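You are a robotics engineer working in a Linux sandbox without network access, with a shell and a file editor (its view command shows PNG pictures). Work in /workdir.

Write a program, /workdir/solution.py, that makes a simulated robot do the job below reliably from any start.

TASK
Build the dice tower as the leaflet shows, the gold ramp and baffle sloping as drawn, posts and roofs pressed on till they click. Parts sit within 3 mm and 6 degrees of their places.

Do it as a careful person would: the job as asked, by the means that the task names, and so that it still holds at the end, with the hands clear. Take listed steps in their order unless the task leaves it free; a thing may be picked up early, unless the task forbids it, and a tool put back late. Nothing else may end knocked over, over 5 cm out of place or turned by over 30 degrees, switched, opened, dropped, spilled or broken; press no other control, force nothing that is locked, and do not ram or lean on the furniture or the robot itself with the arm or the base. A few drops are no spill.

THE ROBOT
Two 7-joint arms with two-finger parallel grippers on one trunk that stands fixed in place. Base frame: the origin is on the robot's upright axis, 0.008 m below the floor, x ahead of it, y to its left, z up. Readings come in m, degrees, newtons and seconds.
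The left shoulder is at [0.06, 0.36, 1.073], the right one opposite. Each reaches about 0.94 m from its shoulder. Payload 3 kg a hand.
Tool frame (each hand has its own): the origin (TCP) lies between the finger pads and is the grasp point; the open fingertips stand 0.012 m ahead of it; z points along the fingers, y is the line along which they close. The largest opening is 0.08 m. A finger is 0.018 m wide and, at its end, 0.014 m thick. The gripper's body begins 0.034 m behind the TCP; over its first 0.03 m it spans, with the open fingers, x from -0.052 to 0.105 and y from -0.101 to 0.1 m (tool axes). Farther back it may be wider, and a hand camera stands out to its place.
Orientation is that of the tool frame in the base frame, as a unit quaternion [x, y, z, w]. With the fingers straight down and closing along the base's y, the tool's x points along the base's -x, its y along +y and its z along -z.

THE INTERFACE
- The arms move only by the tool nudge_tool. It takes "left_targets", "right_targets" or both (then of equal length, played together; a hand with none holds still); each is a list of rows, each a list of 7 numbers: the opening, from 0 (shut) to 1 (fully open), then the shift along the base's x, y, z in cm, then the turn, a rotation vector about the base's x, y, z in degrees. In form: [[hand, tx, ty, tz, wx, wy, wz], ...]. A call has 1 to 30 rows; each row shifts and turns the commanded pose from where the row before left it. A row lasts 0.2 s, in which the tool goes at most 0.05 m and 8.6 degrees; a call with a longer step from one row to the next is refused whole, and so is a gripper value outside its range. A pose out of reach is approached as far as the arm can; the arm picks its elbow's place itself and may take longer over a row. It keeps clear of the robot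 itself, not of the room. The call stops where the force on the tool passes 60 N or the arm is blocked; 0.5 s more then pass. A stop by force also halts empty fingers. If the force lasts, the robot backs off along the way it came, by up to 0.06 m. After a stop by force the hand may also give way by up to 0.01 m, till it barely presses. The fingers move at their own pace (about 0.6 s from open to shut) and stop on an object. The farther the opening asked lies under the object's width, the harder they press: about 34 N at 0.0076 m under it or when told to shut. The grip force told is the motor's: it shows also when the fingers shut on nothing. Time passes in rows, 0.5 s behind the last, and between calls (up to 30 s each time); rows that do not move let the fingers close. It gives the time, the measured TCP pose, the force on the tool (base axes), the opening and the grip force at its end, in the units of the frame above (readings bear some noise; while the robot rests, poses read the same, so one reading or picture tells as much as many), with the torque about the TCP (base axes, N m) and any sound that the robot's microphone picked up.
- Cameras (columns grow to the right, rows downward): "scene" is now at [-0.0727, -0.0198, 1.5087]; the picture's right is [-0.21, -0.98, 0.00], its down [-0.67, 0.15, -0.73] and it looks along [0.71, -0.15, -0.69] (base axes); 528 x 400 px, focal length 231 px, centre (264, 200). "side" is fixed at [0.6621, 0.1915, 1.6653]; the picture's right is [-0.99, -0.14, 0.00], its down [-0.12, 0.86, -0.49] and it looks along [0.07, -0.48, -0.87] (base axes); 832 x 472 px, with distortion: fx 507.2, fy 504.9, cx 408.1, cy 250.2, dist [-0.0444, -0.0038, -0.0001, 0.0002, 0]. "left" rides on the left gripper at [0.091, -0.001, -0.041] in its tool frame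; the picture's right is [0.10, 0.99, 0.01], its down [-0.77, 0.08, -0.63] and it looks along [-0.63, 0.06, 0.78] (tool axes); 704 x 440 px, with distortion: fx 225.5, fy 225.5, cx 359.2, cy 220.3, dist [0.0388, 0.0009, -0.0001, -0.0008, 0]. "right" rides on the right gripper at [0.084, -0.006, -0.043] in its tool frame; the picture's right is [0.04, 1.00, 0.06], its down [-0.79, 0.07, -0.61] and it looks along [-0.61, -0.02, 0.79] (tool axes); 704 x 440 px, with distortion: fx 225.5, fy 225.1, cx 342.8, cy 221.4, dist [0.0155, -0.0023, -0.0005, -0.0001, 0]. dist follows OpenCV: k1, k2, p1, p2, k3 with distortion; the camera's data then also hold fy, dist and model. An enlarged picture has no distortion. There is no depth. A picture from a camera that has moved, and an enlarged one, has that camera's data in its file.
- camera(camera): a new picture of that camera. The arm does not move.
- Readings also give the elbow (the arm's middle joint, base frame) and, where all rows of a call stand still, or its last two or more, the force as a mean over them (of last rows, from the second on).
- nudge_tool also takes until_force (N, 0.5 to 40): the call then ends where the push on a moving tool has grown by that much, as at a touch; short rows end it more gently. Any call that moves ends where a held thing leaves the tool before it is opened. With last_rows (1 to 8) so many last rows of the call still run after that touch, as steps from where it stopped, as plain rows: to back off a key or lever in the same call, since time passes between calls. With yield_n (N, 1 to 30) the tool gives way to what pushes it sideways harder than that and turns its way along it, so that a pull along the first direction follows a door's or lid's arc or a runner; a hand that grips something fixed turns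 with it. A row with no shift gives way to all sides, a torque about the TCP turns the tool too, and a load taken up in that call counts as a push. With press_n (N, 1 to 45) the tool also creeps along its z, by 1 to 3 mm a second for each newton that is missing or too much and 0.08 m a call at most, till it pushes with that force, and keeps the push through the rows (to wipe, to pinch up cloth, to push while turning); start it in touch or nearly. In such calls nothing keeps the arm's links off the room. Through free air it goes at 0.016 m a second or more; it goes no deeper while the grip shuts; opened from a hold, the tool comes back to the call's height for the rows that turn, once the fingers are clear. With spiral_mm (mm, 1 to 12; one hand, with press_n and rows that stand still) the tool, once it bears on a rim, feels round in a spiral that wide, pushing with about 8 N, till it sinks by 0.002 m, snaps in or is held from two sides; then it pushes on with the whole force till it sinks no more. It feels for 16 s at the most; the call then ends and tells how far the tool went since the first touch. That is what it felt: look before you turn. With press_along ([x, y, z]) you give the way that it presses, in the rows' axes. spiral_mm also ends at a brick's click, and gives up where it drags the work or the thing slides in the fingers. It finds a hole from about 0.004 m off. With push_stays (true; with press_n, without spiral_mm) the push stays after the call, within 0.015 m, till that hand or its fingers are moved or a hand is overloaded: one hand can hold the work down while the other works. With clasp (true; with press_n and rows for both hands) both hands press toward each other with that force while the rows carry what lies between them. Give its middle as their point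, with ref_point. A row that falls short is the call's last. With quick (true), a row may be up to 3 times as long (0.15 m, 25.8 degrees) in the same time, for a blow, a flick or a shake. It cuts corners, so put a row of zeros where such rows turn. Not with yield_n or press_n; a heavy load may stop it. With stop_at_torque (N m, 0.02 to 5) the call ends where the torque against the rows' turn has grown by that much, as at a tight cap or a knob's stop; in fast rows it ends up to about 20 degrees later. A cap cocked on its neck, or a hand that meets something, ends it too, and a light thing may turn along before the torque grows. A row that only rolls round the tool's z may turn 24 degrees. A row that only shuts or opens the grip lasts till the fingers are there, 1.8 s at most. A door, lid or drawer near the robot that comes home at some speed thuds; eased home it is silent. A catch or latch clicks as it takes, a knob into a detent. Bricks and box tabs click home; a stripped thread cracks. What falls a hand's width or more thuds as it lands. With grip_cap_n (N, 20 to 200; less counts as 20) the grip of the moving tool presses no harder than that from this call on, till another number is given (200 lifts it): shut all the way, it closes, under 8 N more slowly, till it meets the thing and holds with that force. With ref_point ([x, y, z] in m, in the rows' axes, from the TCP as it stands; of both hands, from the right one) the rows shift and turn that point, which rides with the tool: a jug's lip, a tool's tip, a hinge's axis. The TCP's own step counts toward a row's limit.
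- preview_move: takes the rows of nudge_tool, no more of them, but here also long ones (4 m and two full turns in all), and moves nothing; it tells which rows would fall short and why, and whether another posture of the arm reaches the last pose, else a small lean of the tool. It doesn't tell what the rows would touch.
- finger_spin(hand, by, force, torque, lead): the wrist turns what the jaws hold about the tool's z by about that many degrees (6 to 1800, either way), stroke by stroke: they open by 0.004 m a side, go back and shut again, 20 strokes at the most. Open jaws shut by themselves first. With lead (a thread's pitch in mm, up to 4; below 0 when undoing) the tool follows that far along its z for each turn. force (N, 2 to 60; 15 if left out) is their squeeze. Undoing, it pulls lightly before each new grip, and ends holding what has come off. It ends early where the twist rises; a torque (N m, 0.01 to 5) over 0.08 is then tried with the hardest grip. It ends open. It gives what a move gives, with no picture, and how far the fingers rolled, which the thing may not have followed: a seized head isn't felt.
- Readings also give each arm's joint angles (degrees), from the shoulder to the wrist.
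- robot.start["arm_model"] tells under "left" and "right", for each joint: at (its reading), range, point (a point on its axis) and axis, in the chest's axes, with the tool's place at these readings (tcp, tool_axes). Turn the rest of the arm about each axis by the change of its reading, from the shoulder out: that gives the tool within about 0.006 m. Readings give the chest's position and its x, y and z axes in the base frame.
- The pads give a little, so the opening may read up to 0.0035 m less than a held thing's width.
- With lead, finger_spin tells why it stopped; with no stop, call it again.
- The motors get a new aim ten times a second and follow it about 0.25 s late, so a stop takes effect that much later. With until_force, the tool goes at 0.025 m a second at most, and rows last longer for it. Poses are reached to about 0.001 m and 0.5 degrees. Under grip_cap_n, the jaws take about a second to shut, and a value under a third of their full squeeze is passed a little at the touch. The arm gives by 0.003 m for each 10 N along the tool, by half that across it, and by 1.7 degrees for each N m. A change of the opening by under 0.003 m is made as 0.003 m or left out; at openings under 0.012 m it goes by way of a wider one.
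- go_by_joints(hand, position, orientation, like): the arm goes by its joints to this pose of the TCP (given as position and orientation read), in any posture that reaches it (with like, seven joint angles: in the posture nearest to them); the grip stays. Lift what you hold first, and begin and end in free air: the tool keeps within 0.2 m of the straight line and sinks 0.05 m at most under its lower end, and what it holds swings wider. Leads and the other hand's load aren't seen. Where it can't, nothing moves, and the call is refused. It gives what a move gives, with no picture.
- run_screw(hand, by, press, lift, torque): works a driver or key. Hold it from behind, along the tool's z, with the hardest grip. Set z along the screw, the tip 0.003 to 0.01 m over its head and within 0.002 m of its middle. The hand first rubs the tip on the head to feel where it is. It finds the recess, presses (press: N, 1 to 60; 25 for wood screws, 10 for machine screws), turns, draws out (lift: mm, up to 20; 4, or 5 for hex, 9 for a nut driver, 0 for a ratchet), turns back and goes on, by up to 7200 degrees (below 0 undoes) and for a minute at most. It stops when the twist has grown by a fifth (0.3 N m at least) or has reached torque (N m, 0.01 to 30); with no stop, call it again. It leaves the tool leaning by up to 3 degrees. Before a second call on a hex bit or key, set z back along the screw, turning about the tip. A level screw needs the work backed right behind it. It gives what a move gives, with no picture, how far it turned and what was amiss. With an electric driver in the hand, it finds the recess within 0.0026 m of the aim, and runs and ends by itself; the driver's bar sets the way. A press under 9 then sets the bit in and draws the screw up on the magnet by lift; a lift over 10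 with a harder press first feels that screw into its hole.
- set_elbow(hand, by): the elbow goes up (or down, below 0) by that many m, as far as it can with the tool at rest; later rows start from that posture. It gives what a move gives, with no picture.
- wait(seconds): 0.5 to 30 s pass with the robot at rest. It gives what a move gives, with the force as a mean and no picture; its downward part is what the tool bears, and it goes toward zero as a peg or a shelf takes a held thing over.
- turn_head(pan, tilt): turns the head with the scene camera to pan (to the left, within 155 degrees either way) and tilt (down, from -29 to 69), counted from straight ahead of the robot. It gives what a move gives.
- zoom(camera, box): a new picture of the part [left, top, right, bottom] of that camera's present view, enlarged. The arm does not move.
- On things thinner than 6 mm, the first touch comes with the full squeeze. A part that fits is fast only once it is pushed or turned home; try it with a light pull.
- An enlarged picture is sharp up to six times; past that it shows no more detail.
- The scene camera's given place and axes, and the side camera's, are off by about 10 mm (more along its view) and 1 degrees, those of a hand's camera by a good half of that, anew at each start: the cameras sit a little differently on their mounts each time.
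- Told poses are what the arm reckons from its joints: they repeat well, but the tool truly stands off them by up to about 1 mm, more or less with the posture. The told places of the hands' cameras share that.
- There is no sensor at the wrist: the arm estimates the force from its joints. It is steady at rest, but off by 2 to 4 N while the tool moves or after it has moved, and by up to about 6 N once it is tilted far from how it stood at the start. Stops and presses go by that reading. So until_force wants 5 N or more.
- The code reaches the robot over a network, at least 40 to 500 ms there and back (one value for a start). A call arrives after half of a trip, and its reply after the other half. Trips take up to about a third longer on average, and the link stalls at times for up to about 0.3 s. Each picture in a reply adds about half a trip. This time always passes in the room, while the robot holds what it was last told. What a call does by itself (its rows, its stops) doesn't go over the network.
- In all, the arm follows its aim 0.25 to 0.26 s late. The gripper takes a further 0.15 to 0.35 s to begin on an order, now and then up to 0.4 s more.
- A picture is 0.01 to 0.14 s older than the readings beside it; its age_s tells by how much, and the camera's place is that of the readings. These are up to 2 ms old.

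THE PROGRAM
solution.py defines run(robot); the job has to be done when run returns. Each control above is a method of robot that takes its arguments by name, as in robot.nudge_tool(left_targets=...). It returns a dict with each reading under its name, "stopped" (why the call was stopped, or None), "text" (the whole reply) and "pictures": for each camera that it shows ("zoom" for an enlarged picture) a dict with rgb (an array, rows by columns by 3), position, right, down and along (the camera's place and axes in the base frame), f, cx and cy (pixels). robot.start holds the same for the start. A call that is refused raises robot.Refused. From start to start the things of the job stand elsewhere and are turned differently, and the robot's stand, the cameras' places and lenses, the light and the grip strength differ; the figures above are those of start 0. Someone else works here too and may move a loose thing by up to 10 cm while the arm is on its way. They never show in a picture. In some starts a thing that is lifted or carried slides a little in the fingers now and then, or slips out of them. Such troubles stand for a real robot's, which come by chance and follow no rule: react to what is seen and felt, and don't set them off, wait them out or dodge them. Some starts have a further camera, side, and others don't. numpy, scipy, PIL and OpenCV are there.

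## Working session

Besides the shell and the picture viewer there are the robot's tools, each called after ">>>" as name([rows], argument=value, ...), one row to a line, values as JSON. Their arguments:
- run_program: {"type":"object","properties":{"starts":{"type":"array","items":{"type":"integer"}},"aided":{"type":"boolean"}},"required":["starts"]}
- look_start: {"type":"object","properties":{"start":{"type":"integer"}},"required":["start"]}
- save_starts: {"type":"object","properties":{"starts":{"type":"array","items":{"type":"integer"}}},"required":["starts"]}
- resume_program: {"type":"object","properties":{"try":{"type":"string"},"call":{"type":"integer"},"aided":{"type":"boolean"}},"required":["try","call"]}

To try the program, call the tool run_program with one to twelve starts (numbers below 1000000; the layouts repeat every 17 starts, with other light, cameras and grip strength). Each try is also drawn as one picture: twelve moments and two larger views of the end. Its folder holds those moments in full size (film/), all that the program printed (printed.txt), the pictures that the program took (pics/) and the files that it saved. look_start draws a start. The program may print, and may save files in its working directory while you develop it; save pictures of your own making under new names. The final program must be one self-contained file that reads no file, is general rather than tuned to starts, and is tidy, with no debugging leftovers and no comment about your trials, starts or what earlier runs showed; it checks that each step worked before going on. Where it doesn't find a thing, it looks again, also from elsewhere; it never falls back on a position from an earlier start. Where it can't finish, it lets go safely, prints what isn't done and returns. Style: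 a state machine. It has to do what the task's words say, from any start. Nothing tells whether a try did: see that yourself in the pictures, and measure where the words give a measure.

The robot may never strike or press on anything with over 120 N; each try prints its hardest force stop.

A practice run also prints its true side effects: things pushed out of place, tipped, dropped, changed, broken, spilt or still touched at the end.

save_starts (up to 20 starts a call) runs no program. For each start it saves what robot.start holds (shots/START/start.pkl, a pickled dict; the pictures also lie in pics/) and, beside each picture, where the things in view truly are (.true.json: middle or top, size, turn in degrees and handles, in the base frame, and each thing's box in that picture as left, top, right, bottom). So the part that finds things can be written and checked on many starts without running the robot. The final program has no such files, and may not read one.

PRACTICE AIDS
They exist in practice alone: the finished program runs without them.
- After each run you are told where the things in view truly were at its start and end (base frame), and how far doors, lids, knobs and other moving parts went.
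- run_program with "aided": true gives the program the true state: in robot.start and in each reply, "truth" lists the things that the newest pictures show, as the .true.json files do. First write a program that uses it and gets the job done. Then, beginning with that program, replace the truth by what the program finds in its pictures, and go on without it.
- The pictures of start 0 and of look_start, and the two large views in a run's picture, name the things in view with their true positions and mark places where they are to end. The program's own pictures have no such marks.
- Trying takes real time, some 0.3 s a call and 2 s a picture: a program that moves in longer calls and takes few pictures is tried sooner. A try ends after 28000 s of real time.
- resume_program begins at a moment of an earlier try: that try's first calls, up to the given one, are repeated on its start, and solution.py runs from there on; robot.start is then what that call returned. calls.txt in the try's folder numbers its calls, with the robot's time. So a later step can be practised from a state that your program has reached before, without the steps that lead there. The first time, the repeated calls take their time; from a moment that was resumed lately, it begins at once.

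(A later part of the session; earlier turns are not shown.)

```bash
cd /workdir && ls -la . src dev && cat src/10_geometry.py src/20_kit.py
```

```text
.:
total 108
drwxr-xr-x  9 agent agent  4096 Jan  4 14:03 .
drwxr-xr-x 22 root  root   4096 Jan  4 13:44 ..
drwxr-xr-x  2 agent agent  4096 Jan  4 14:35 dev
-rw-r--r--  1 agent agent   644 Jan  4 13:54 mont.py
drwxr-xr-x  2 agent agent  4096 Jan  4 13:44 pics
drwxr-xr-x 17 agent agent  4096 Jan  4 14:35 runs
drwxr-xr-x 32 agent agent  4096 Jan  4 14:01 shots
-rw-r--r--  1 agent agent 57823 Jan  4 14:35 solution.py
drwxr-xr-x  2 agent agent  4096 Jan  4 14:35 src
drwxr-xr-x  3 agent agent  4096 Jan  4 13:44 start0
-rw-r--r--  1 agent agent   642 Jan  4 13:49 summ.py
-rw-r--r--  1 agent agent  1120 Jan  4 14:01 summ2.py
drwxr-xr-x  2 agent agent  4096 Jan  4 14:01 v

dev:
total 96
drwxr-xr-x 2 agent agent 4096 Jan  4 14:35 .
drwxr-xr-x 9 agent agent 4096 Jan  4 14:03 ..
-rw-r--r-- 1 agent agent  440 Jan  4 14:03 ba.pkl
-rw-r--r-- 1 agent agent 1721 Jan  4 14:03 ba.py
-rw-r--r-- 1 agent agent 1481 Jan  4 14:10 court.pkl
-rw-r--r-- 1 agent agent 1156 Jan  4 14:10 court2.pkl
-rw-r--r-- 1 agent agent 1156 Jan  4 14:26 court3.pkl
-rw-r--r-- 1 agent agent 2236 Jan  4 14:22 exp10.py
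-rw-r--r-- 1 agent agent 3735 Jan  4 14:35 hooks.py
-rw-r--r-- 1 agent agent 3014 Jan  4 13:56 lib0.py
-rw-r--r-- 1 agent agent 2793 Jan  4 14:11 lib1.py
-rw-r--r-- 1 agent agent  996 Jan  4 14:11 lib2.py
-rw-r--r-- 1 agent agent 1068 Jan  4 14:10 m2.py
-rw-r--r-- 1 agent agent 2901 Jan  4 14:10 m3.py
-rw-r--r-- 1 agent agent  802 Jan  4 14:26 m4.py
-rw-r--r-- 1 agent agent 1740 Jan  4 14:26 m5.py
-rw-r--r-- 1 agent agent 3556 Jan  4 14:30 m6.py
-rw-r--r-- 1 agent agent 2223 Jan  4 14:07 m_court.py
-rw-r--r-- 1 agent agent 1011 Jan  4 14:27 maps.py
-rw-r--r-- 1 agent agent 4602 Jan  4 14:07 meas.py
-rw-r--r-- 1 agent agent  350 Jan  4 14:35 run_survey.py
-rw-r--r-- 1 agent agent  672 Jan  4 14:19 s1.py
-rw-r--r-- 1 agent agent 1964 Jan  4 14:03 tools.py

src:
total 72
drwxr-xr-x 2 agent agent  4096 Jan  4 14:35 .
drwxr-xr-x 9 agent agent  4096 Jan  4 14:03 ..
-rw-r--r-- 1 agent agent  6628 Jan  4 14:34 10_geometry.py
-rw-r--r-- 1 agent agent  6154 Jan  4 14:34 20_kit.py
-rw-r--r-- 1 agent agent 11681 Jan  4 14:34 30_vision.py
-rw-r--r-- 1 agent agent  8397 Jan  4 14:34 40_arm.py
-rw-r--r-- 1 agent agent  3656 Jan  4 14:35 50_table.py
-rw-r--r-- 1 agent agent 17222 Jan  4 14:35 60_scout.py
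import functools
import itertools
from dataclasses import dataclass

import cv2
import numpy as np
from scipy.spatial import ConvexHull
from scipy.spatial.transform import Rotation

# Lengths are in millimetres and angles in degrees. A pose is a 4 x 4 matrix.


# ---------------------------------------------------------------- geometry

def shift(x=0.0, y=0.0, z=0.0):
    pose = np.eye(4)
    pose[:3, 3] = x, y, z
    return pose


def turn(x=0.0, y=0.0, z=0.0):
    """The pose that turns by this rotation vector."""
    pose = np.eye(4)
    pose[:3, :3] = cv2.Rodrigues(np.radians([float(x), float(y), float(z)]))[0]
    return pose


def moved(values):
    """The pose of three shifts and a rotation vector."""
    return shift(*values[:3]) @ turn(*values[3:6])


def inverse(pose):
    return np.linalg.inv(pose)


def carry(pose, points):
    return np.asarray(points, float) @ pose[:3, :3].T + pose[:3, 3]


def place_of(pose):
    return pose[:3, 3].copy()


def yaw_of(pose):
    return float(np.degrees(np.arctan2(pose[1, 0], pose[0, 0])))


def tilt_of(pose):
    return float(np.degrees(np.arccos(np.clip(pose[2, 2], -1, 1))))


def turn_between(a, b):
    """The rotation vector, in base axes, that takes pose a to pose b."""
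    return Rotation.from_matrix(b[:3, :3] @ a[:3, :3].T).as_rotvec(degrees=True)


def length(vectors):
    return np.linalg.norm(vectors, axis=-1)


def unit(vectors):
    return vectors / np.maximum(length(vectors), 1e-12)[..., None]


def wrap(angle, period=360.0):
    return (angle + period / 2) % period - period / 2


def box(x0, x1, y0, y1, z0, z1):
    return np.array(list(itertools.product((x0, x1), (y0, y1), (z0, z1))), float)


def ring(radius, z, x=0.0, y=0.0, sides=24):
    angles = np.arange(sides) * 2 * np.pi / sides
    return np.c_[x + radius * np.cos(angles), y + radius * np.sin(angles), np.full(sides, z)]


def prism(profile, y0, y1):
    return np.array([(x, y, z) for x, z in profile for y in (y0, y1)], float)


def hull(*corners):
    return np.vstack(corners)


def four_ways(solids):
    return [carry(turn(z=90 * k), solid) for k in range(4) for solid in solids]


def outline(corners, closed=True):
    corners = np.asarray(corners, float)
    return list(zip(corners, np.roll(corners, -1, axis=0)))[:None if closed else -1]


def rectangle(x0, x1, y0, y1):
    return np.array([(x0, y0, 0), (x1, y0, 0), (x1, y1, 0), (x0, y1, 0)], float)


def span(reach, step):
    return np.arange(-(reach // step), reach // step + 1) * float(step)


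def grid(*axes):
    return np.stack(np.meshgrid(*axes, indexing='ij'), -1).reshape(-1, len(axes)).astype(float)


def surface(solids, spacing):
    """Points all over the faces of convex solids."""
    points = []
    for solid in solids:
        for a, b, c in solid[ConvexHull(solid).simplices]:
            steps = np.linspace(0, 1, 2 + int(2 * max(length(b - a), length(c - a)) / spacing))
            shares = grid(steps, steps)
            points.append(a + shares[shares.sum(1) < 1.001] @ [b - a, c - a])
    points = np.vstack(points)
    return np.vstack([points[np.unique(np.round(points / spacing), axis=0, return_index=True)[1]], *solids])


class Shape:
    """A union of convex solids, with points along the edges that a camera can see."""

    def __init__(self, solids, marks=(), scale=1.0, spacing=1.5):
        self.solids = [np.asarray(solid, float) * scale for solid in solids]
        self.corners = np.vstack(self.solids)
        self.middle = (self.corners.min(0) + self.corners.max(0)) / 2
        self.radius = length(self.corners - self.middle).max()
        meshes = [ConvexHull(solid) for solid in self.solids]
        self.planes = [np.unique(mesh.equations.round(6), axis=0) for mesh in meshes]
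        rows = []
        for mesh in meshes:
            for face, neighbours in enumerate(mesh.neighbors):
                for corner, other in enumerate(neighbours):
                    one, two = mesh.equations[face, :3], mesh.equations[other, :3]
                    if other > face and one @ two < 0.9999:
                        a, b = mesh.points[np.delete(hull.simplices[face], corner)]
                        rows += self._along(a, b, one, two, spacing)
        rows = np.array(rows)
        filled = self._filled_around(rows[:, 0], rows[:, 1], rows[:, 2])
        smooth = (rows[:, 2] * rows[:, 3]).sum(1) > 0.94
        real = np.where(smooth, filled < 0.56, (abs(filled - 0.5) > 0.04) & (filled < 0.9))
        rows, smooth, filled = rows[real], smooth[real], filled[real]
        drawn = [row for a, b in marks
                 for row in self._along(a * scale, b * scale, np.zeros(3), np.zeros(3), spacing)]
        rows = np.concatenate([rows, np.reshape(drawn, (-1, 4, 3))])
        self.points, self.tangents, self.face_a, self.face_b = rows.transpose(1, 0, 2)
        self.smooth = np.r_[smooth, np.zeros(len(drawn), bool)]
        self.hollow = np.r_[filled > 0.56, np.zeros(len(drawn), bool)]
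        self.drawn = np.arange(len(rows)) >= len(smooth)

    @staticmethod
    def _along(a, b, face_a, face_b, spacing):
        count = max(1, int(round(length(b - a) / spacing)))
        return [(a + (b - a) * (k + 0.5) / count, unit(b - a), face_a, face_b) for k in range(count)]

    def _filled_around(self, points, tangents, normals):
        """The share of a small circle round each edge point that lies in the shape."""
        angles = (np.arange(36) + 0.5)[:, None, None] * np.pi / 18
        circle = points + 0.1 * (np.cos(angles) * normals + np.sin(angles) * np.cross(tangents, normals))
        return (self.distance(circle.reshape(-1, 3)) < 0).reshape(36, -1).mean(0)

    def distance(self, points):
        """How far each point is outside the shape at least; below zero inside."""
        return np.min([(points @ planes[:, :3].T + planes[:, 3]).max(1) for planes in self.planes], axis=0)

    def hides(self, points, eye, grow):
        """Which points the shape, grown by so much, hides from the eye."""
        hidden = np.zeros(len(points), bool)
        rays = unit(points - eye)
        reach = length(points - eye)
        near = np.flatnonzero(length(np.cross(rays, self.middle - eye)) < self.radius + 2 * abs(grow))
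        for planes in self.planes if len(near) else ():
            rate = rays[near] @ planes[:, :3].T
            rate[abs(rate) < 1e-9] = 1e-9
            meet = (grow - planes[:, 3] - planes[:, :3] @ eye) / rate
            enter = np.where(rate < 0, meet, 0).max(1)
            leave = np.where(rate > 0, meet, np.inf).min(1)
            hidden[near] |= (enter < leave) & (enter < reach[near] - 0.2)
        return hidden


# ----------------------------------------------------------------- the kit

DOWN = turn(y=180)
PAD_MIDDLE = 3.0
PLINTH = 16.0
CORNER = 38.0
SLOTS = (-66.0, -22.0, 22.0, 66.0)
SLOT_FLOOR = 4.0


@dataclass(eq=False)
class Grip:
    """The tool's pose in a part's frame, the width there, and how much less this grip is liked."""
    pose: np.ndarray
    width: float
    cost: float

    @property
    def opening(self):
        return max(self.width + 9, 15.0)


class Kind:
    """A sort of part. Its turns leave it looking the same; its rests are how it can lie."""

    def __init__(self, name, colour, scale, solids, marks=(), turns=1, holds=(), tips=()):
        self.name, self.colour = name, colour
        self.shape = Shape(solids, marks, scale)
        self.turns = [turn(z=360 * k / turns) for k in range(turns)]
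        self.grips = [
            Grip(shift(*np.multiply(point, scale)) @ turn(z=heading) @ turn(y=-lean) @ DOWN @ shift(z=-PAD_MIDDLE),
                 width * scale, cost)
            for point, headings, leans, width, cost in holds for heading in headings for lean in leans]
        self.rests = [shift(z=-carry(tip, self.shape.corners)[:, 2].min()) @ tip for tip in (np.eye(4), *tips)]


@dataclass(eq=False)
class Seat:
    """A part's place in the courtyard's frame.

    Ledges are the heights over that place at which a badly aimed part lands.
    From as high as slide the part is guided, and gets home by itself.
    """
    kind: Kind
    pose: np.ndarray
    ledges: tuple
    slide: float
    clicks: bool


class Kit:
    """The parts at the size that this kit has, and the leaflet's steps."""

    def __init__(self, scale):
        self.scale = scale
        self.courtyard = self._courtyard()
        self.ramp, self.baffle = self._ramp(), self._baffle()
        self.post, self.crown, self.roof = self._post(), self._crown(), self._roof()
        self.gate, self.plain, self.window = map(self._wall, ('gate wall', 'plain wall', 'window wall'))
        self.post_rack = Kind('post rack', 'warm', scale, [box(-93, 93, -18, 18, 0, 15.3)], turns=2)
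        self.wall_rack = Kind('wall rack', 'warm', scale, [box(-90, 90, -42, 42, 0, 15.3)], turns=2)
        sides = range(4)
        self.steps = [
            self._seats(self.ramp, (0, 0, -3), [0], [3]),
            self._seats(self.post, (CORNER, CORNER, -10), sides, [10], clicks=True),
            self._seats(self.gate, (-CORNER, 0, 0), [0], [119, 105], slide=90),
            self._seats(self.plain, (-CORNER, 0, 0), [1, 2, 3], [119, 105], slide=90),
            self._seats(self.baffle, (0, 0, 50), [0], [69, 55]),
            self._seats(self.window, (-CORNER, 0, 54), sides, [65, 51], slide=36),
            self._seats(self.crown, (0, 0, 105), [0], [14]),
            self._seats(self.roof, (CORNER, CORNER, 110), sides, [9], clicks=True)]

    def _seats(self, kind, place, sides, ledges, slide=0, clicks=False):
        return [Seat(kind, turn(z=90 * side) @ shift(*np.multiply(place, self.scale)),
                     tuple(np.multiply(ledges, self.scale)), slide * self.scale, clicks) for side in sides]

    def _courtyard(self):
        """Its origin is the tower's middle on the plinth, with the lawn toward -x."""
        solids = [box(-56, 56, -56, 56, -14, 0), box(-146, -56, -56, 56, -14, -10), box(-146, -140, -56, 56, -14, 10)]
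        solids += [box(-146, -140, y, y + 12, 10, 14) for y in range(-56, 45, 20)]
        for y in (-56, 50):
            solids.append(box(-146, -58, y, y + 6, -14, 10))
            solids += [box(x, x + 12, y, y + 6, 10, 14) for x in range(-130, -69, 20)]
        hollows = [rectangle(-27.5, 27.5, -25.5, 25.5)] + four_ways([rectangle(28.7, 47.3, 28.7, 47.3)])
        holds = [((x, y, 4), (0, 180), (-15, 0, 15), 6, cost) for x, cost in ((-72, 0), (-114, 2)) for y in (-53, 53)]
        holds.append(((-143, 0, 4), (90, 270), (-15, 0, 15), 6, 4))
        return Kind('courtyard', 'green', self.scale, solids, sum(map(outline, hollows), []), holds=holds)

    def _ramp(self):
        wedge = prism([(-27, 0), (-27, 4.5), (17, 32), (27, 32), (27, 0)], -25, 25)
        return Kind('ramp', 'warm', self.scale, [wedge], holds=[((12, 0, 16), (0, 180), span(60, 10), 50, 0)])

    def _baffle(self):
        solids = [box(-43, -24, -28.2, 28.2, 0, 4), box(24, 43, -28.2, 28.2, 0, 4),
                  box(-24, 24, 24, 43, 0, 4), box(-24, 24, -43, -24, 0, 4),
                  prism([(-27, 0), (-27, 30), (-20, 30), (-1, 5), (-1, 0)], -24, 24)]
        return Kind('baffle', 'warm', self.scale, solids, holds=[((-15, 0, 17), (0, 180), span(40, 5), 48, 0)])

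    def _post(self):
        solids = four_ways([hull(box(2.45, 9, 2.45, 9, 10, 111), box(4.3, 9, 4.3, 9, 115, 115))])
        solids += [box(-9, 9, -9, 9, 0.7, 10), box(-4.7, 4.7, -4.7, 4.7, 0, 115),
                   hull(ring(4, 115), ring(4, 126), ring(2.6, 129))]
        return Kind('post', 'blue', self.scale, solids, turns=4, holds=[((0, 0, 102), (0,), span(50, 5), 18, 0)])

    def _wall(self, name):
        top = hull(box(-2, 2, -33, 33, 40, 47), box(-1, 1, -31.5, 31.5, 50, 50))
        bays = [(-33, -21), (21, 33)] if name == 'gate wall' else [(-33, 33)]
        solids = [top] + [hull(box(-2, 2, a, b, 3, 40), box(-1, 1, max(a, -31.5), min(b, 31.5), 0, 0)) for a, b in bays]
        holds = [((0, 0, 48), (90,), span(20, 10), 4, 0), ((0, 0, 47), (0,), span(50, 5), 66, 1)]
        return Kind(name, 'warm', self.scale, solids, turns=2, holds=holds)

    def _crown(self):
        side = [box(27, 52, -52, 52, 0, 5), box(46, 52, -22, 22, 5, 14)]
        side += [box(46, 52, y, y + 10, 14, 19) for y in (-22, -5, 12)]
        holes = sum(map(outline, four_ways([ring(4.7, 5, CORNER, CORNER)])), [])
        return Kind('crown', 'blue', self.scale, four_ways(side), holes, turns=4,
                    holds=[((49, 0, 16.5), (90, 270), (0,), 6, 0)])

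    def _roof(self):
        solids = [hull(ring(12.1, 0), ring(12.1, 16)), hull(ring(12.55, 16), ring(6, 26.6)),
                  hull(ring(6, 26.6), ring(0.8, 40))]
        return Kind('roof', 'red', self.scale, solids, turns=24, holds=[((0, 0, 14), (0,), span(50, 10), 24.5, 0)])
```

```bash
cd /workdir && cat src/30_vision.py src/40_arm.py src/50_table.py
```

```text
# ------------------------------------------------------------------ vision

SLANTS = 12
# For each colour: its hue, how far the hue may be off, and its least saturation.
COLOURS = {'red': (1, 17, 0.45), 'warm': (43, 24, 0.28), 'green': (135, 45, 0.2), 'blue': (222, 28, 0.25)}


class View:
    """An enlarged picture, with the camera's pose and the (shape, pose) pairs that ride before it."""

    def __init__(self, picture, pose, blockers=(), white=1.0):
        self.pose, self.blockers, self.white = pose, list(blockers), white
        self.focal = float(picture['f'])
        self.centre = np.array([picture['cx'], picture['cy']]) - 0.5
        self.image = cv2.GaussianBlur(np.asarray(picture['rgb'], np.float32), (0, 0), 0.9)
        self.size = np.array(self.image.shape[1::-1])
        dx = cv2.Sobel(self.image, cv2.CV_32F, 1, 0) / 8
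        dy = cv2.Sobel(self.image, cv2.CV_32F, 0, 1) / 8
        steepness = np.sqrt((dx * dx + dy * dy).sum(2))
        unclipped = self.image.max(2) < 250
        self.faintest = max(1.5, 3.0 * float(np.median(steepness[unclipped]))) if unclipped.any() else 1.5
        self.gaps = self._gaps_to_edges(dx, dy)

    def _gaps_to_edges(self, dx, dy):
        """For each slant, the distance in quarter pixels to the nearest edge of about that slant."""
        edges = cv2.Canny((dx * 64).astype(np.int16), (dy * 64).astype(np.int16),
                          50 * self.faintest, 100 * self.faintest, L2gradient=True) > 0
        across = 0.5 * np.arctan2(2 * (dx * dy).sum(2), (dx * dx - dy * dy).sum(2)) * SLANTS / np.pi
        gaps = []
        for slant in range(SLANTS):
            alike = edges & (abs(wrap(across - slant, SLANTS)) < 1)
            gap = cv2.distanceTransform((~alike).astype(np.uint8), cv2.DIST_L2, 3)
            gaps.append((np.minimum(gap, 63) * 4).astype(np.uint8))
        return np.array(gaps)

    @property
    def eye(self):
        return place_of(self.pose)

    def flatten(self, points):
        """Pixels of points that are given in the camera's frame."""
        return self.centre + self.focal * points[..., :2] / np.maximum(points[..., 2:], 1.0)

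    def project(self, points):
        return self.flatten(carry(inverse(self.pose), points))

    def shows(self, pixels, margin=3):
        return ((pixels >= margin) & (pixels <= self.size - 1 - margin)).all(-1)

    def on_level(self, pixels, z):
        """Where the rays through these pixels meet the level z."""
        flat = (np.asarray(pixels, float) - self.centre) / self.focal
        rays = np.concatenate([flat, np.ones_like(flat[..., :1])], -1) @ self.pose[:3, :3].T
        return self.eye + rays * (z - self.eye[2]) / np.minimum(rays[..., 2:], -1e-3)

    def sample(self, pixels, image=None):
        grid = np.asarray(pixels, np.float32).reshape(len(pixels), -1, 2)
        image = self.image if image is None else image
        values = cv2.remap(image, grid, None, cv2.INTER_LINEAR, borderMode=cv2.BORDER_REPLICATE)
        return values.reshape(np.shape(pixels)[:-1] + image.shape[2:])

    def coloured(self, colour):
        middle, width, least = COLOURS[colour]
        hue, saturation, value = cv2.split(cv2.cvtColor(self.image / np.float32(self.white), cv2.COLOR_RGB2HSV))
        mask = (abs(wrap(hue - middle)) < width) & (saturation > least) & (value > 20)
        return cv2.morphologyEx(mask.astype(np.uint8), cv2.MORPH_OPEN, np.ones((3, 3))) > 0

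    def covered(self, pairs, grow=0):
        """The pixels that these (shape, pose) pairs cover, widened by so many."""
        mask = np.zeros(self.image.shape[:2], np.uint8)
        for shape, pose in pairs:
            for solid in shape.solids:
                seen = carry(inverse(self.pose) @ pose, solid)
                if seen[:, 2].min() > 10:
                    cv2.fillConvexPoly(mask, cv2.convexHull(self.flatten(seen).round().astype(np.int32)), 1)
        return cv2.dilate(mask, np.ones((2 * int(grow) + 1,) * 2)) > 0

    def per_mm(self, point):
        return self.focal / max(carry(inverse(self.pose), point)[2], 20.0)

    def closeness(self, to_camera, points, tangents, tolerance):
        """For a stack of poses, how well the edge points fall on edges, from 0 to 1."""
        pixels, normals = pixels_and_normals(self, to_camera, points, tangents)
        slant = np.round(np.arctan2(normals[..., 1], normals[..., 0]) * SLANTS / np.pi).astype(int) % SLANTS
        cell = np.clip(pixels.round().astype(int), 0, self.size - 1)
        gap = self.gaps[slant, cell[..., 1], cell[..., 0]] / 4
        return (np.maximum(1 - gap / tolerance, 0) * self.shows(pixels)).mean(-1)

    def edges_near(self, pixels, normals, reach):
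        """The offset along each normal to the likeliest edge, and whether there is one."""
        steps = np.arange(-np.ceil(reach) - 2, np.ceil(reach) + 2.5)
        line = pixels[:, None] + steps[:, None] * normals[:, None]
        aside = normals[:, None, ::-1] * [-1.5, 1.5]
        profile = (self.sample(line - aside) + self.sample(line) + self.sample(line + aside)) / 3
        slope = length(profile[:, 2:] - profile[:, :-2]) / 2
        before, peak, after = slope[:, :-2], slope[:, 1:-1], slope[:, 2:]
        offsets = steps[2:-2] + 0.5 * (before - after) / np.minimum(before - 2 * peak + after, -1e-6)
        likely = (peak >= before) & (peak > after) & (peak > self.faintest) & (abs(offsets) <= reach)
        merit = np.where(likely, peak / (peak + 4 * self.faintest) * np.exp(-(offsets / reach) ** 2), 0)
        rows, best = np.arange(len(pixels)), merit.argmax(1)
        found = merit[rows, best] > 0
        return np.where(found, offsets[rows, best], 0), found


def visible_edges(shape, pose, view, others=()):
    """The indices of the edge points that the view shows, with other (shape, pose) pairs about."""
    eye = carry(inverse(pose), view.eye)
    sight = unit(eye - shape.points)
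    a, b = (sight * shape.face_a).sum(1), (sight * shape.face_b).sum(1)
    facing = np.where(shape.smooth, a * b < 0, np.maximum(a, b) > 0.05) | shape.drawn
    chosen = np.flatnonzero(facing & view.shows(view.project(carry(pose, shape.points))))
    chosen = chosen[~shape.hides(shape.points[chosen], eye, -0.1)]
    for other, other_pose in [*others, *view.blockers]:
        back = inverse(other_pose)
        chosen = chosen[~other.hides(carry(back @ pose, shape.points[chosen]), carry(back, view.eye), 0.4)]
    return chosen


def edges_of(pairs, view, others=(), most=700):
    """Points and tangents of the visible edges of several (shape, pose) pairs, in the base frame."""
    points, tangents = [], []
    for k, (shape, pose) in enumerate(pairs):
        chosen = visible_edges(shape, pose, view, [*pairs[:k], *pairs[k + 1:], *others])
        points.append(carry(pose, shape.points[chosen]))
        tangents.append(shape.tangents[chosen] @ pose[:3, :3].T)
    points, tangents = np.vstack(points), np.vstack(tangents)
    some = np.linspace(0, len(points) - 1, min(len(points), most)).astype(int)
    return points[some], tangents[some]


def pixels_and_normals(view, to_camera, points, tangents):
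    """Where edge points appear, and the edges' normals there; to_camera may be a stack of poses."""
    axes = np.swapaxes(to_camera[..., :3, :3], -1, -2)
    seen = points @ axes + to_camera[..., None, :3, 3]
    pixels = view.flatten(seen)
    along = unit(view.flatten(seen + 0.2 * tangents @ axes) - pixels)
    return pixels, along[..., ::-1] * [-1, 1]


def adjust(sightings, spread, reaches):
    """Least squares on edges. A sighting is (view, points, tangents, to_camera(values)).

    The values start at zero and are held to it by their spread. Returns them,
    and for each sighting which of its points lie on an edge in the end.
    """
    spread = np.asarray(spread, float)
    free = np.flatnonzero(spread > 0)
    values = np.zeros(len(spread))
    for reach in reaches:
        slopes, errors, weights, matched = [], [], [], []
        for view, points, tangents, to_camera in sightings:
            now = to_camera(values)
            pixels, normals = pixels_and_normals(view, now, points, tangents)
            per_mm = view.focal / max(carry(now, points)[:, 2].mean(), 20.0)
            span = max(2.0, reach * per_mm)
            offsets, found = view.edges_near(pixels, normals, span)
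            moved = [view.flatten(carry(to_camera(values + 0.01 * np.eye(len(values))[k]), points)) for k in free]
            slopes.append(np.array([((m - pixels) * normals).sum(1) * 100 for m in moved]).T / span)
            errors.append(offsets / span)
            weights.append(found)
            matched.append(found & (abs(offsets) < max(1.2, 0.3 * per_mm)))
        slopes, errors, found = np.vstack(slopes), np.concatenate(errors), np.concatenate(weights)
        step = np.zeros(len(free))
        for width in (0.8, 0.5, 0.35, 0.3):
            weight = 4.0 * found / (1 + ((errors - slopes @ step) / width) ** 2) ** 2
            step = np.linalg.solve((slopes.T * weight) @ slopes + np.diag(spread[free] ** -2.0),
                                   (slopes.T * weight) @ errors - values[free] / spread[free] ** 2)
        values[free] += step
    return values, matched


def all_moved(change, pairs):
    return [(shape, change @ pose) for shape, pose in pairs]


def refit(pairs, views, others, frame, spread, reaches=(2.0, 1.4, 1.0, 0.6, 0.4)):
    """Fits a rigid group by small shifts and turns in a frame.

    Returns the change of its poses and the share of its edges that was found.
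    """
    def change(values):
        return frame @ moved(values) @ inverse(frame)

    sightings = [(view, *edges_of(pairs, view, others), lambda values, view=view: inverse(view.pose) @ change(values))
                 for view in views]
    sightings = [sighting for sighting in sightings if len(sighting[1]) >= 12]
    if not sightings:
        return np.eye(4), 0.0
    values, matched = adjust(sightings, spread, reaches)
    return change(values), float(np.concatenate(matched).mean())


def sweep(pairs, view, others, pivot, twists, shifts, tolerance, keep):
    """Tries a group at each twist about the pivot with each shift; returns the best distinct changes."""
    found, drawn_at = [], None
    for twist in twists:
        turned = shift(*pivot) @ twist @ shift(*-pivot)
        if drawn_at is None or length(turn_between(drawn_at, turned)) > 17:
            drawn_at = turned
            points, tangents = edges_of(all_moved(turned, pairs), view, others, 140)
        if len(points) < 12:
            continue
        stack = np.repeat([turned], len(shifts), 0)
        stack[:, :3, 3] += shifts
        scores = view.closeness(inverse(view.pose) @ stack @ inverse(drawn_at), points, tangents,
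                                max(2.0, tolerance * view.per_mm(pivot)))
        found += [(scores[k], stack[k]) for k in np.argsort(-scores)[:12]]
    best = []
    probe = pivot + 25 * np.vstack([np.eye(3), -np.eye(3)])
    for _, change in sorted(found, key=lambda entry: -entry[0]):
        if all(length(carry(change, probe) - carry(other, probe)).max() > 2 * tolerance for other in best):
            best.append(change)
        if len(best) == keep:
            break
    return best


def best_fit(pairs, views, others, frame, spread, guesses, reaches=(3.0, 2.0, 1.4, 1.0, 0.6, 0.4)):
    """Refits a group from each guessed change; returns the best change and its share of edges."""
    results = [(np.eye(4), 0.0)]
    for guess in guesses:
        change, share = refit(all_moved(guess, pairs), views, others, guess @ frame, spread, reaches)
        results.append((change @ guess, share))
    return max(results, key=lambda result: result[1])


# ---------------------------------------------------------------- the arms

UPPER_ARM, FOREARM, FOREARM_KINK = 326.6, 392.8, 12.1
WRIST_BACK, WRIST_ASIDE = 207.0, 88.0
FULLY_OPEN = 80.0
TOUCH_N = 8


def pad_solids():
    """A finger's pad with its crossed grooves; its face is at y = 0."""
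    angles = np.radians(np.arange(0, 91, 15))
    arc = list(zip(4.35 + 4.4 * np.cos(angles), 7.1 + 4.4 * np.sin(angles)))
    half = [prism([(0, -6), (8.75, -6), (0, 11.5)] + arc, 1.5, 9.5),
            hull(box(0, 8.75, 1.5, 1.5, -6, 2.8), box(2.3, 8.75, 0, 0, -6, 0.5)),
            hull(prism([(0, 11.5), (8.75, 2.8), (0, 2.8)] + arc, 1.5, 1.5),
                 prism([(2.3, 11.5), (8.75, 5.1), (2.3, 5.1)] + arc, 0, 0))]
    return half + [solid * [-1, 1, 1] for solid in half]


PAD = Shape(pad_solids(), spacing=0.8)
LINK = Shape([hull(box(-9, 9, 7.5, 14, -6, -6), box(-10.5, 10.5, 17, 26, -22, -22)),
              box(-10.5, 10.5, 11, 26, -34, -22)], spacing=3)
FINGER = Shape([hull(box(-9, 9, 0, 14, -6, 9), box(-6, 6, 0, 14, 12, 12))] + LINK.solids, spacing=3)
BODY = Shape([hull(box(-19, 19, -101, 101, -34, -34), box(-23, 23, -103, 103, -60, -60),
                   box(-30, 30, -104, 104, -155, -110)),
              box(-52, -22, -20, 20, -102, -62), box(75, 130, -26, 26, -82, -37),
              hull(box(28, 36, -8, 8, -120, -105), box(85, 92, -14, 14, -75, -60)),
              hull(ring(46, -110, sides=12), ring(46, -200, sides=12))], spacing=4)
BODY_SKIN = np.vstack([BODY.points, surface(BODY.solids, 6)])
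WRIST_SKIN = surface([box(-50, WRIST_ASIDE + 50, -55, 55, -55, 52)], 12)
FOREARM_SKIN = surface([box(-300, 45, -125, 125, -55, 55)], 14)


def fingers_at(tool, opening, shape=FINGER):
    return [(shape, tool @ turn(z=side) @ shift(y=opening / 2)) for side in (0, 180)]


@functools.lru_cache(maxsize=None)
def hand_skin(opening):
    skin = np.vstack([FINGER.points, surface(FINGER.solids, 4)])
    return np.vstack([BODY_SKIN] + [carry(pose, skin) for _, pose in fingers_at(np.eye(4), opening)])


def frame_of(origin, x, y):
    pose = shift(*origin)
    pose[:3, :3] = np.c_[x, y, np.cross(x, y)]
    return pose


def camera_pose(picture):
    right = unit(np.asarray(picture['right'], float))
    return frame_of(1000 * np.asarray(picture['position']), right, unit(np.cross(picture['along'], right)))


class Trouble(Exception):
    """A step did not work out."""


class Arm:
    """One arm with its hand and camera. Moves are reckoned from the measured pose."""

    def __init__(self, robot, side):
        self.robot, self.side, self.reply = robot, side, robot.start
        self.outward = 1 if side == 'left' else -1
        self.shoulder = 1000 * np.add(robot.start['chest position'], robot.start['arm_model'][side]['point'][0])
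        self.lens = robot.start['pictures'][side]
        self.mount = inverse(self.pose) @ camera_pose(self.lens)
        self.mount_error = np.eye(4)
        self.white = np.ones(3)
        self.opening = FULLY_OPEN
        self.clicked = False

    def reading(self, name):
        return np.asarray(self.reply[f'{self.side}_{name}'], float)

    @property
    def pose(self):
        pose = shift(*1000 * self.reading('position'))
        pose[:3, :3] = Rotation.from_quat(self.reading('orientation')).as_matrix()
        return pose

    @property
    def width(self):
        return 1000 * float(self.reading('width'))

    def station(self, ahead, outward):
        """An upright hand at about the shoulder's height."""
        return shift(*self.shoulder + [ahead, outward * self.outward, -10]) @ DOWN

    def bearing(self, point):
        return float(np.degrees(np.arctan2(point[1] - self.shoulder[1], point[0] - self.shoulder[0])))

    def posture(self, tool):
        """With the elbow up: the wrist's and the forearm's frames, and how far the arm is stretched."""
        along = tool[:3, 2]
        flange = tool[:3, 3] - WRIST_BACK * along
        wrist = flange + WRIST_ASIDE * unit(self.shoulder - flange)
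        for _ in range(2):
            x, y, z = wrist - self.shoulder
            stretch, level = np.sqrt(x * x + y * y + z * z), np.hypot(x, y)
            bend = np.arccos(np.clip((FOREARM ** 2 + stretch ** 2 - UPPER_ARM ** 2) / (2 * FOREARM * stretch), -1, 1))
            slope = np.arctan2(z, level) - bend - np.radians(FOREARM_KINK)
            forearm = np.array([x / level * np.cos(slope), y / level * np.cos(slope), np.sin(slope)])
            back = unit(along * (forearm @ along) - forearm)
            wrist = flange + WRIST_ASIDE * back
        hinge = np.cross(along, back)
        return frame_of(flange, back, hinge), frame_of(wrist, forearm, hinge), length(wrist - self.shoulder)

    def roll(self, tool, wrist):
        """The last joint's angle from the middle of its range."""
        return wrap(45 * self.outward - yaw_of(inverse(wrist) @ tool))

    def strain(self, tool):
        """How awkward a pose is for the arm; infinite if it is out of reach."""
        wrist, forearm, stretch = self.posture(tool)
        roll = self.roll(tool, wrist)
        if not 300 < stretch < 708 or abs(roll) > 148 or forearm[:3, 0] @ tool[:3, 2] > 0.95:
            return np.inf
        return (max(stretch - 660, 0) / 40) ** 2 + (roll / 150) ** 4 + (tilt_of(tool @ DOWN) / 20) ** 2

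    def between(self, start, goal, step, degrees=7.5):
        """Poses from start to goal, turning the way round that the last joint allows."""
        leans, yaws = [], []
        for pose in (start, goal):
            leans.append(unit(np.cross([0, 0, -1], pose[:3, 2])) * tilt_of(pose @ DOWN))
            yaws.append(yaw_of(turn(*-leans[-1]) @ pose @ DOWN))
        about = [self.roll(pose, self.posture(pose)[0]) + self.bearing(place_of(pose)) for pose in (start, goal)]
        spin = wrap(yaws[1] - yaws[0] - about[1] + about[0]) + about[1] - about[0]
        way, tip = place_of(goal) - place_of(start), leans[1] - leans[0]
        count = int(np.ceil(max(length(way) / step, (abs(spin) + length(tip)) / degrees, 1)))
        return [shift(*place_of(start) + share * way) @ turn(*leans[0] + share * tip) @ turn(z=yaws[0] + share * spin)
                @ DOWN for share in np.arange(1, count + 1) / count]

    def follow(self, poses, **options):
        """Moves through the poses, a row each. Returns whether it got through without a stop."""
        rows = [np.r_[self.opening / FULLY_OPEN, (place_of(b) - place_of(a)) / 10, turn_between(a, b)].tolist()
                for a, b in zip([self.pose] + poses, poses)]
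        for first in range(0, len(rows), 30):
            self.reply = self.robot.nudge_tool(**{f'{self.side}_targets': rows[first:first + 30]}, **options)
            heard = [line for line in self.reply['text'].splitlines() if line.startswith('heard')]
            self.clicked |= any('snap' in line or 'click' in line for line in heard)
            if self.reply['stopped']:
                return False
        return True

    def glide(self, goal, step=12, **options):
        return self.follow(self.between(self.pose, goal, step), **options)

    def rise(self, height, step=12, **options):
        return self.glide(shift(z=height) @ self.pose, step, **options)

    def set_fingers(self, opening):
        self.opening = min(opening, FULLY_OPEN)
        self.follow([self.pose] * 3)

    def look(self, points=None, margin=12.0):
        """An enlarged picture round these points, or the camera's whole view."""
        size = np.array(self.lens['rgb'].shape[1::-1], float) - 0.1
        middle, extent = size / 2, size
        if points is not None:
            seen = carry(inverse(self.pose @ self.mount @ self.mount_error), np.reshape(points, (-1, 3)))
            per_mm = self.lens['f'] / np.maximum(seen[:, 2:], 20)
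            pixels = seen[:, :2] * per_mm + [self.lens['cx'], self.lens['cy']]
            low, high = (pixels - margin * per_mm).min(0).clip(0, size), (pixels + margin * per_mm).max(0).clip(0, size)
            middle, extent = (low + high) / 2, size * np.clip(((high - low) / size).max(), 1 / 6, 1)
        corner = np.clip(middle - extent / 2, 0, size - extent)
        self.reply = {**self.reply, **self.robot.zoom(camera=self.side, box=np.r_[corner, corner + extent].tolist())}
        picture = self.reply['pictures']['zoom']
        return View(picture, camera_pose(picture) @ self.mount_error, fingers_at(self.pose, self.width), self.white)


# --------------------------------------------------------------- the table

HEADROOM = 25.0


@dataclass(eq=False)
class Thing:
    kind: Kind
    pose: np.ndarray
    seat: Seat = None
    racked: bool = False

    @property
    def corners(self):
        return carry(self.pose, self.kind.shape.corners)

    @property
    def middle(self):
        return carry(self.pose, self.kind.shape.middle)


def pairs_of(things):
    return [(thing.kind.shape, thing.pose) for thing in things]


class Table:
    """What is known of the table top. The front's frame lies on the near edge, with x inward."""

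    def __init__(self, kit, courtyard_pose):
        self.kit = kit
        self.level = courtyard_pose[2, 3] - PLINTH * kit.scale
        self.courtyard = Thing(kit.courtyard, courtyard_pose)
        self.things = [self.courtyard]
        self.front = None

    def all_but(self, *some):
        return [thing for thing in self.things if thing not in some]

    def loose(self, *kinds):
        return [thing for thing in self.things if thing.kind in kinds and not thing.seat]

    @property
    def tower(self):
        return [self.courtyard] + [thing for thing in self.things if thing.seat]

    @property
    def ceiling(self):
        """The height over which a hand meets nothing."""
        tallest = max(thing.corners[:, 2].max() for thing in self.tower)
        return max(tallest, self.level + 136 * self.kit.scale) + HEADROOM

    def put_courtyard(self, pose):
        for thing in self.tower:
            thing.pose = pose @ thing.seat.pose if thing.seat else pose

    def open_seats(self):
        """The empty seats of the leaflet's first unfinished step."""
        taken = [thing.seat for thing in self.things]
        steps = ([seat for seat in step if seat not in taken] for step in self.kit.steps)
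        return next((step for step in steps if step), [])


class Terrain:
    """A height map of some things, with a cell for each square millimetre."""
    ORIGIN, CELLS = np.array([200, -1150]), np.array([1000, 2300])

    def __init__(self, things, level):
        self.level = level
        self.exact = np.zeros(self.CELLS, np.uint8)
        solids = [carry(thing.pose, solid) for thing in things for solid in thing.kind.shape.solids]
        for solid in sorted(solids, key=lambda corners: corners[:, 2].max()):
            eighths = (8 * (solid[:, :2] - self.ORIGIN))[:, ::-1].round().astype(np.int32)
            height = int(np.clip(np.ceil(solid[:, 2].max() - level), 1, 255))
            cv2.fillConvexPoly(self.exact, cv2.convexHull(eighths), height, shift=3)
        self.close = cv2.dilate(self.exact, np.ones((3, 3)))
        self.wide = cv2.dilate(self.exact, np.ones((11, 11)))

    def at(self, layer, points):
        cells = np.clip((points[..., :2] - self.ORIGIN).round().astype(int), 0, self.CELLS - 1)
        return layer[cells[..., 0], cells[..., 1]]

    def sunk(self, layer, points):
        return float((self.at(layer, points) - points[:, 2]).max()) + self.level

    def lack(self, arm, tool, opening):
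        """How much higher the hand has to be to touch nothing, and to have some room besides."""
        wrist, forearm, _ = arm.posture(tool)
        hand = carry(tool, hand_skin(round(opening)))
        links = self.sunk(self.wide, np.vstack([carry(wrist, WRIST_SKIN), carry(forearm, FOREARM_SKIN)]))
        return max(self.sunk(self.close, hand) + 1, links + 10, 0), max(self.sunk(self.wide, hand) + 1, links + 30, 0)

    def distances(self):
        """The layer of distances to the nearest thing."""
        return cv2.distanceTransform((self.exact == 0).astype(np.uint8), cv2.DIST_L2, 5)
```

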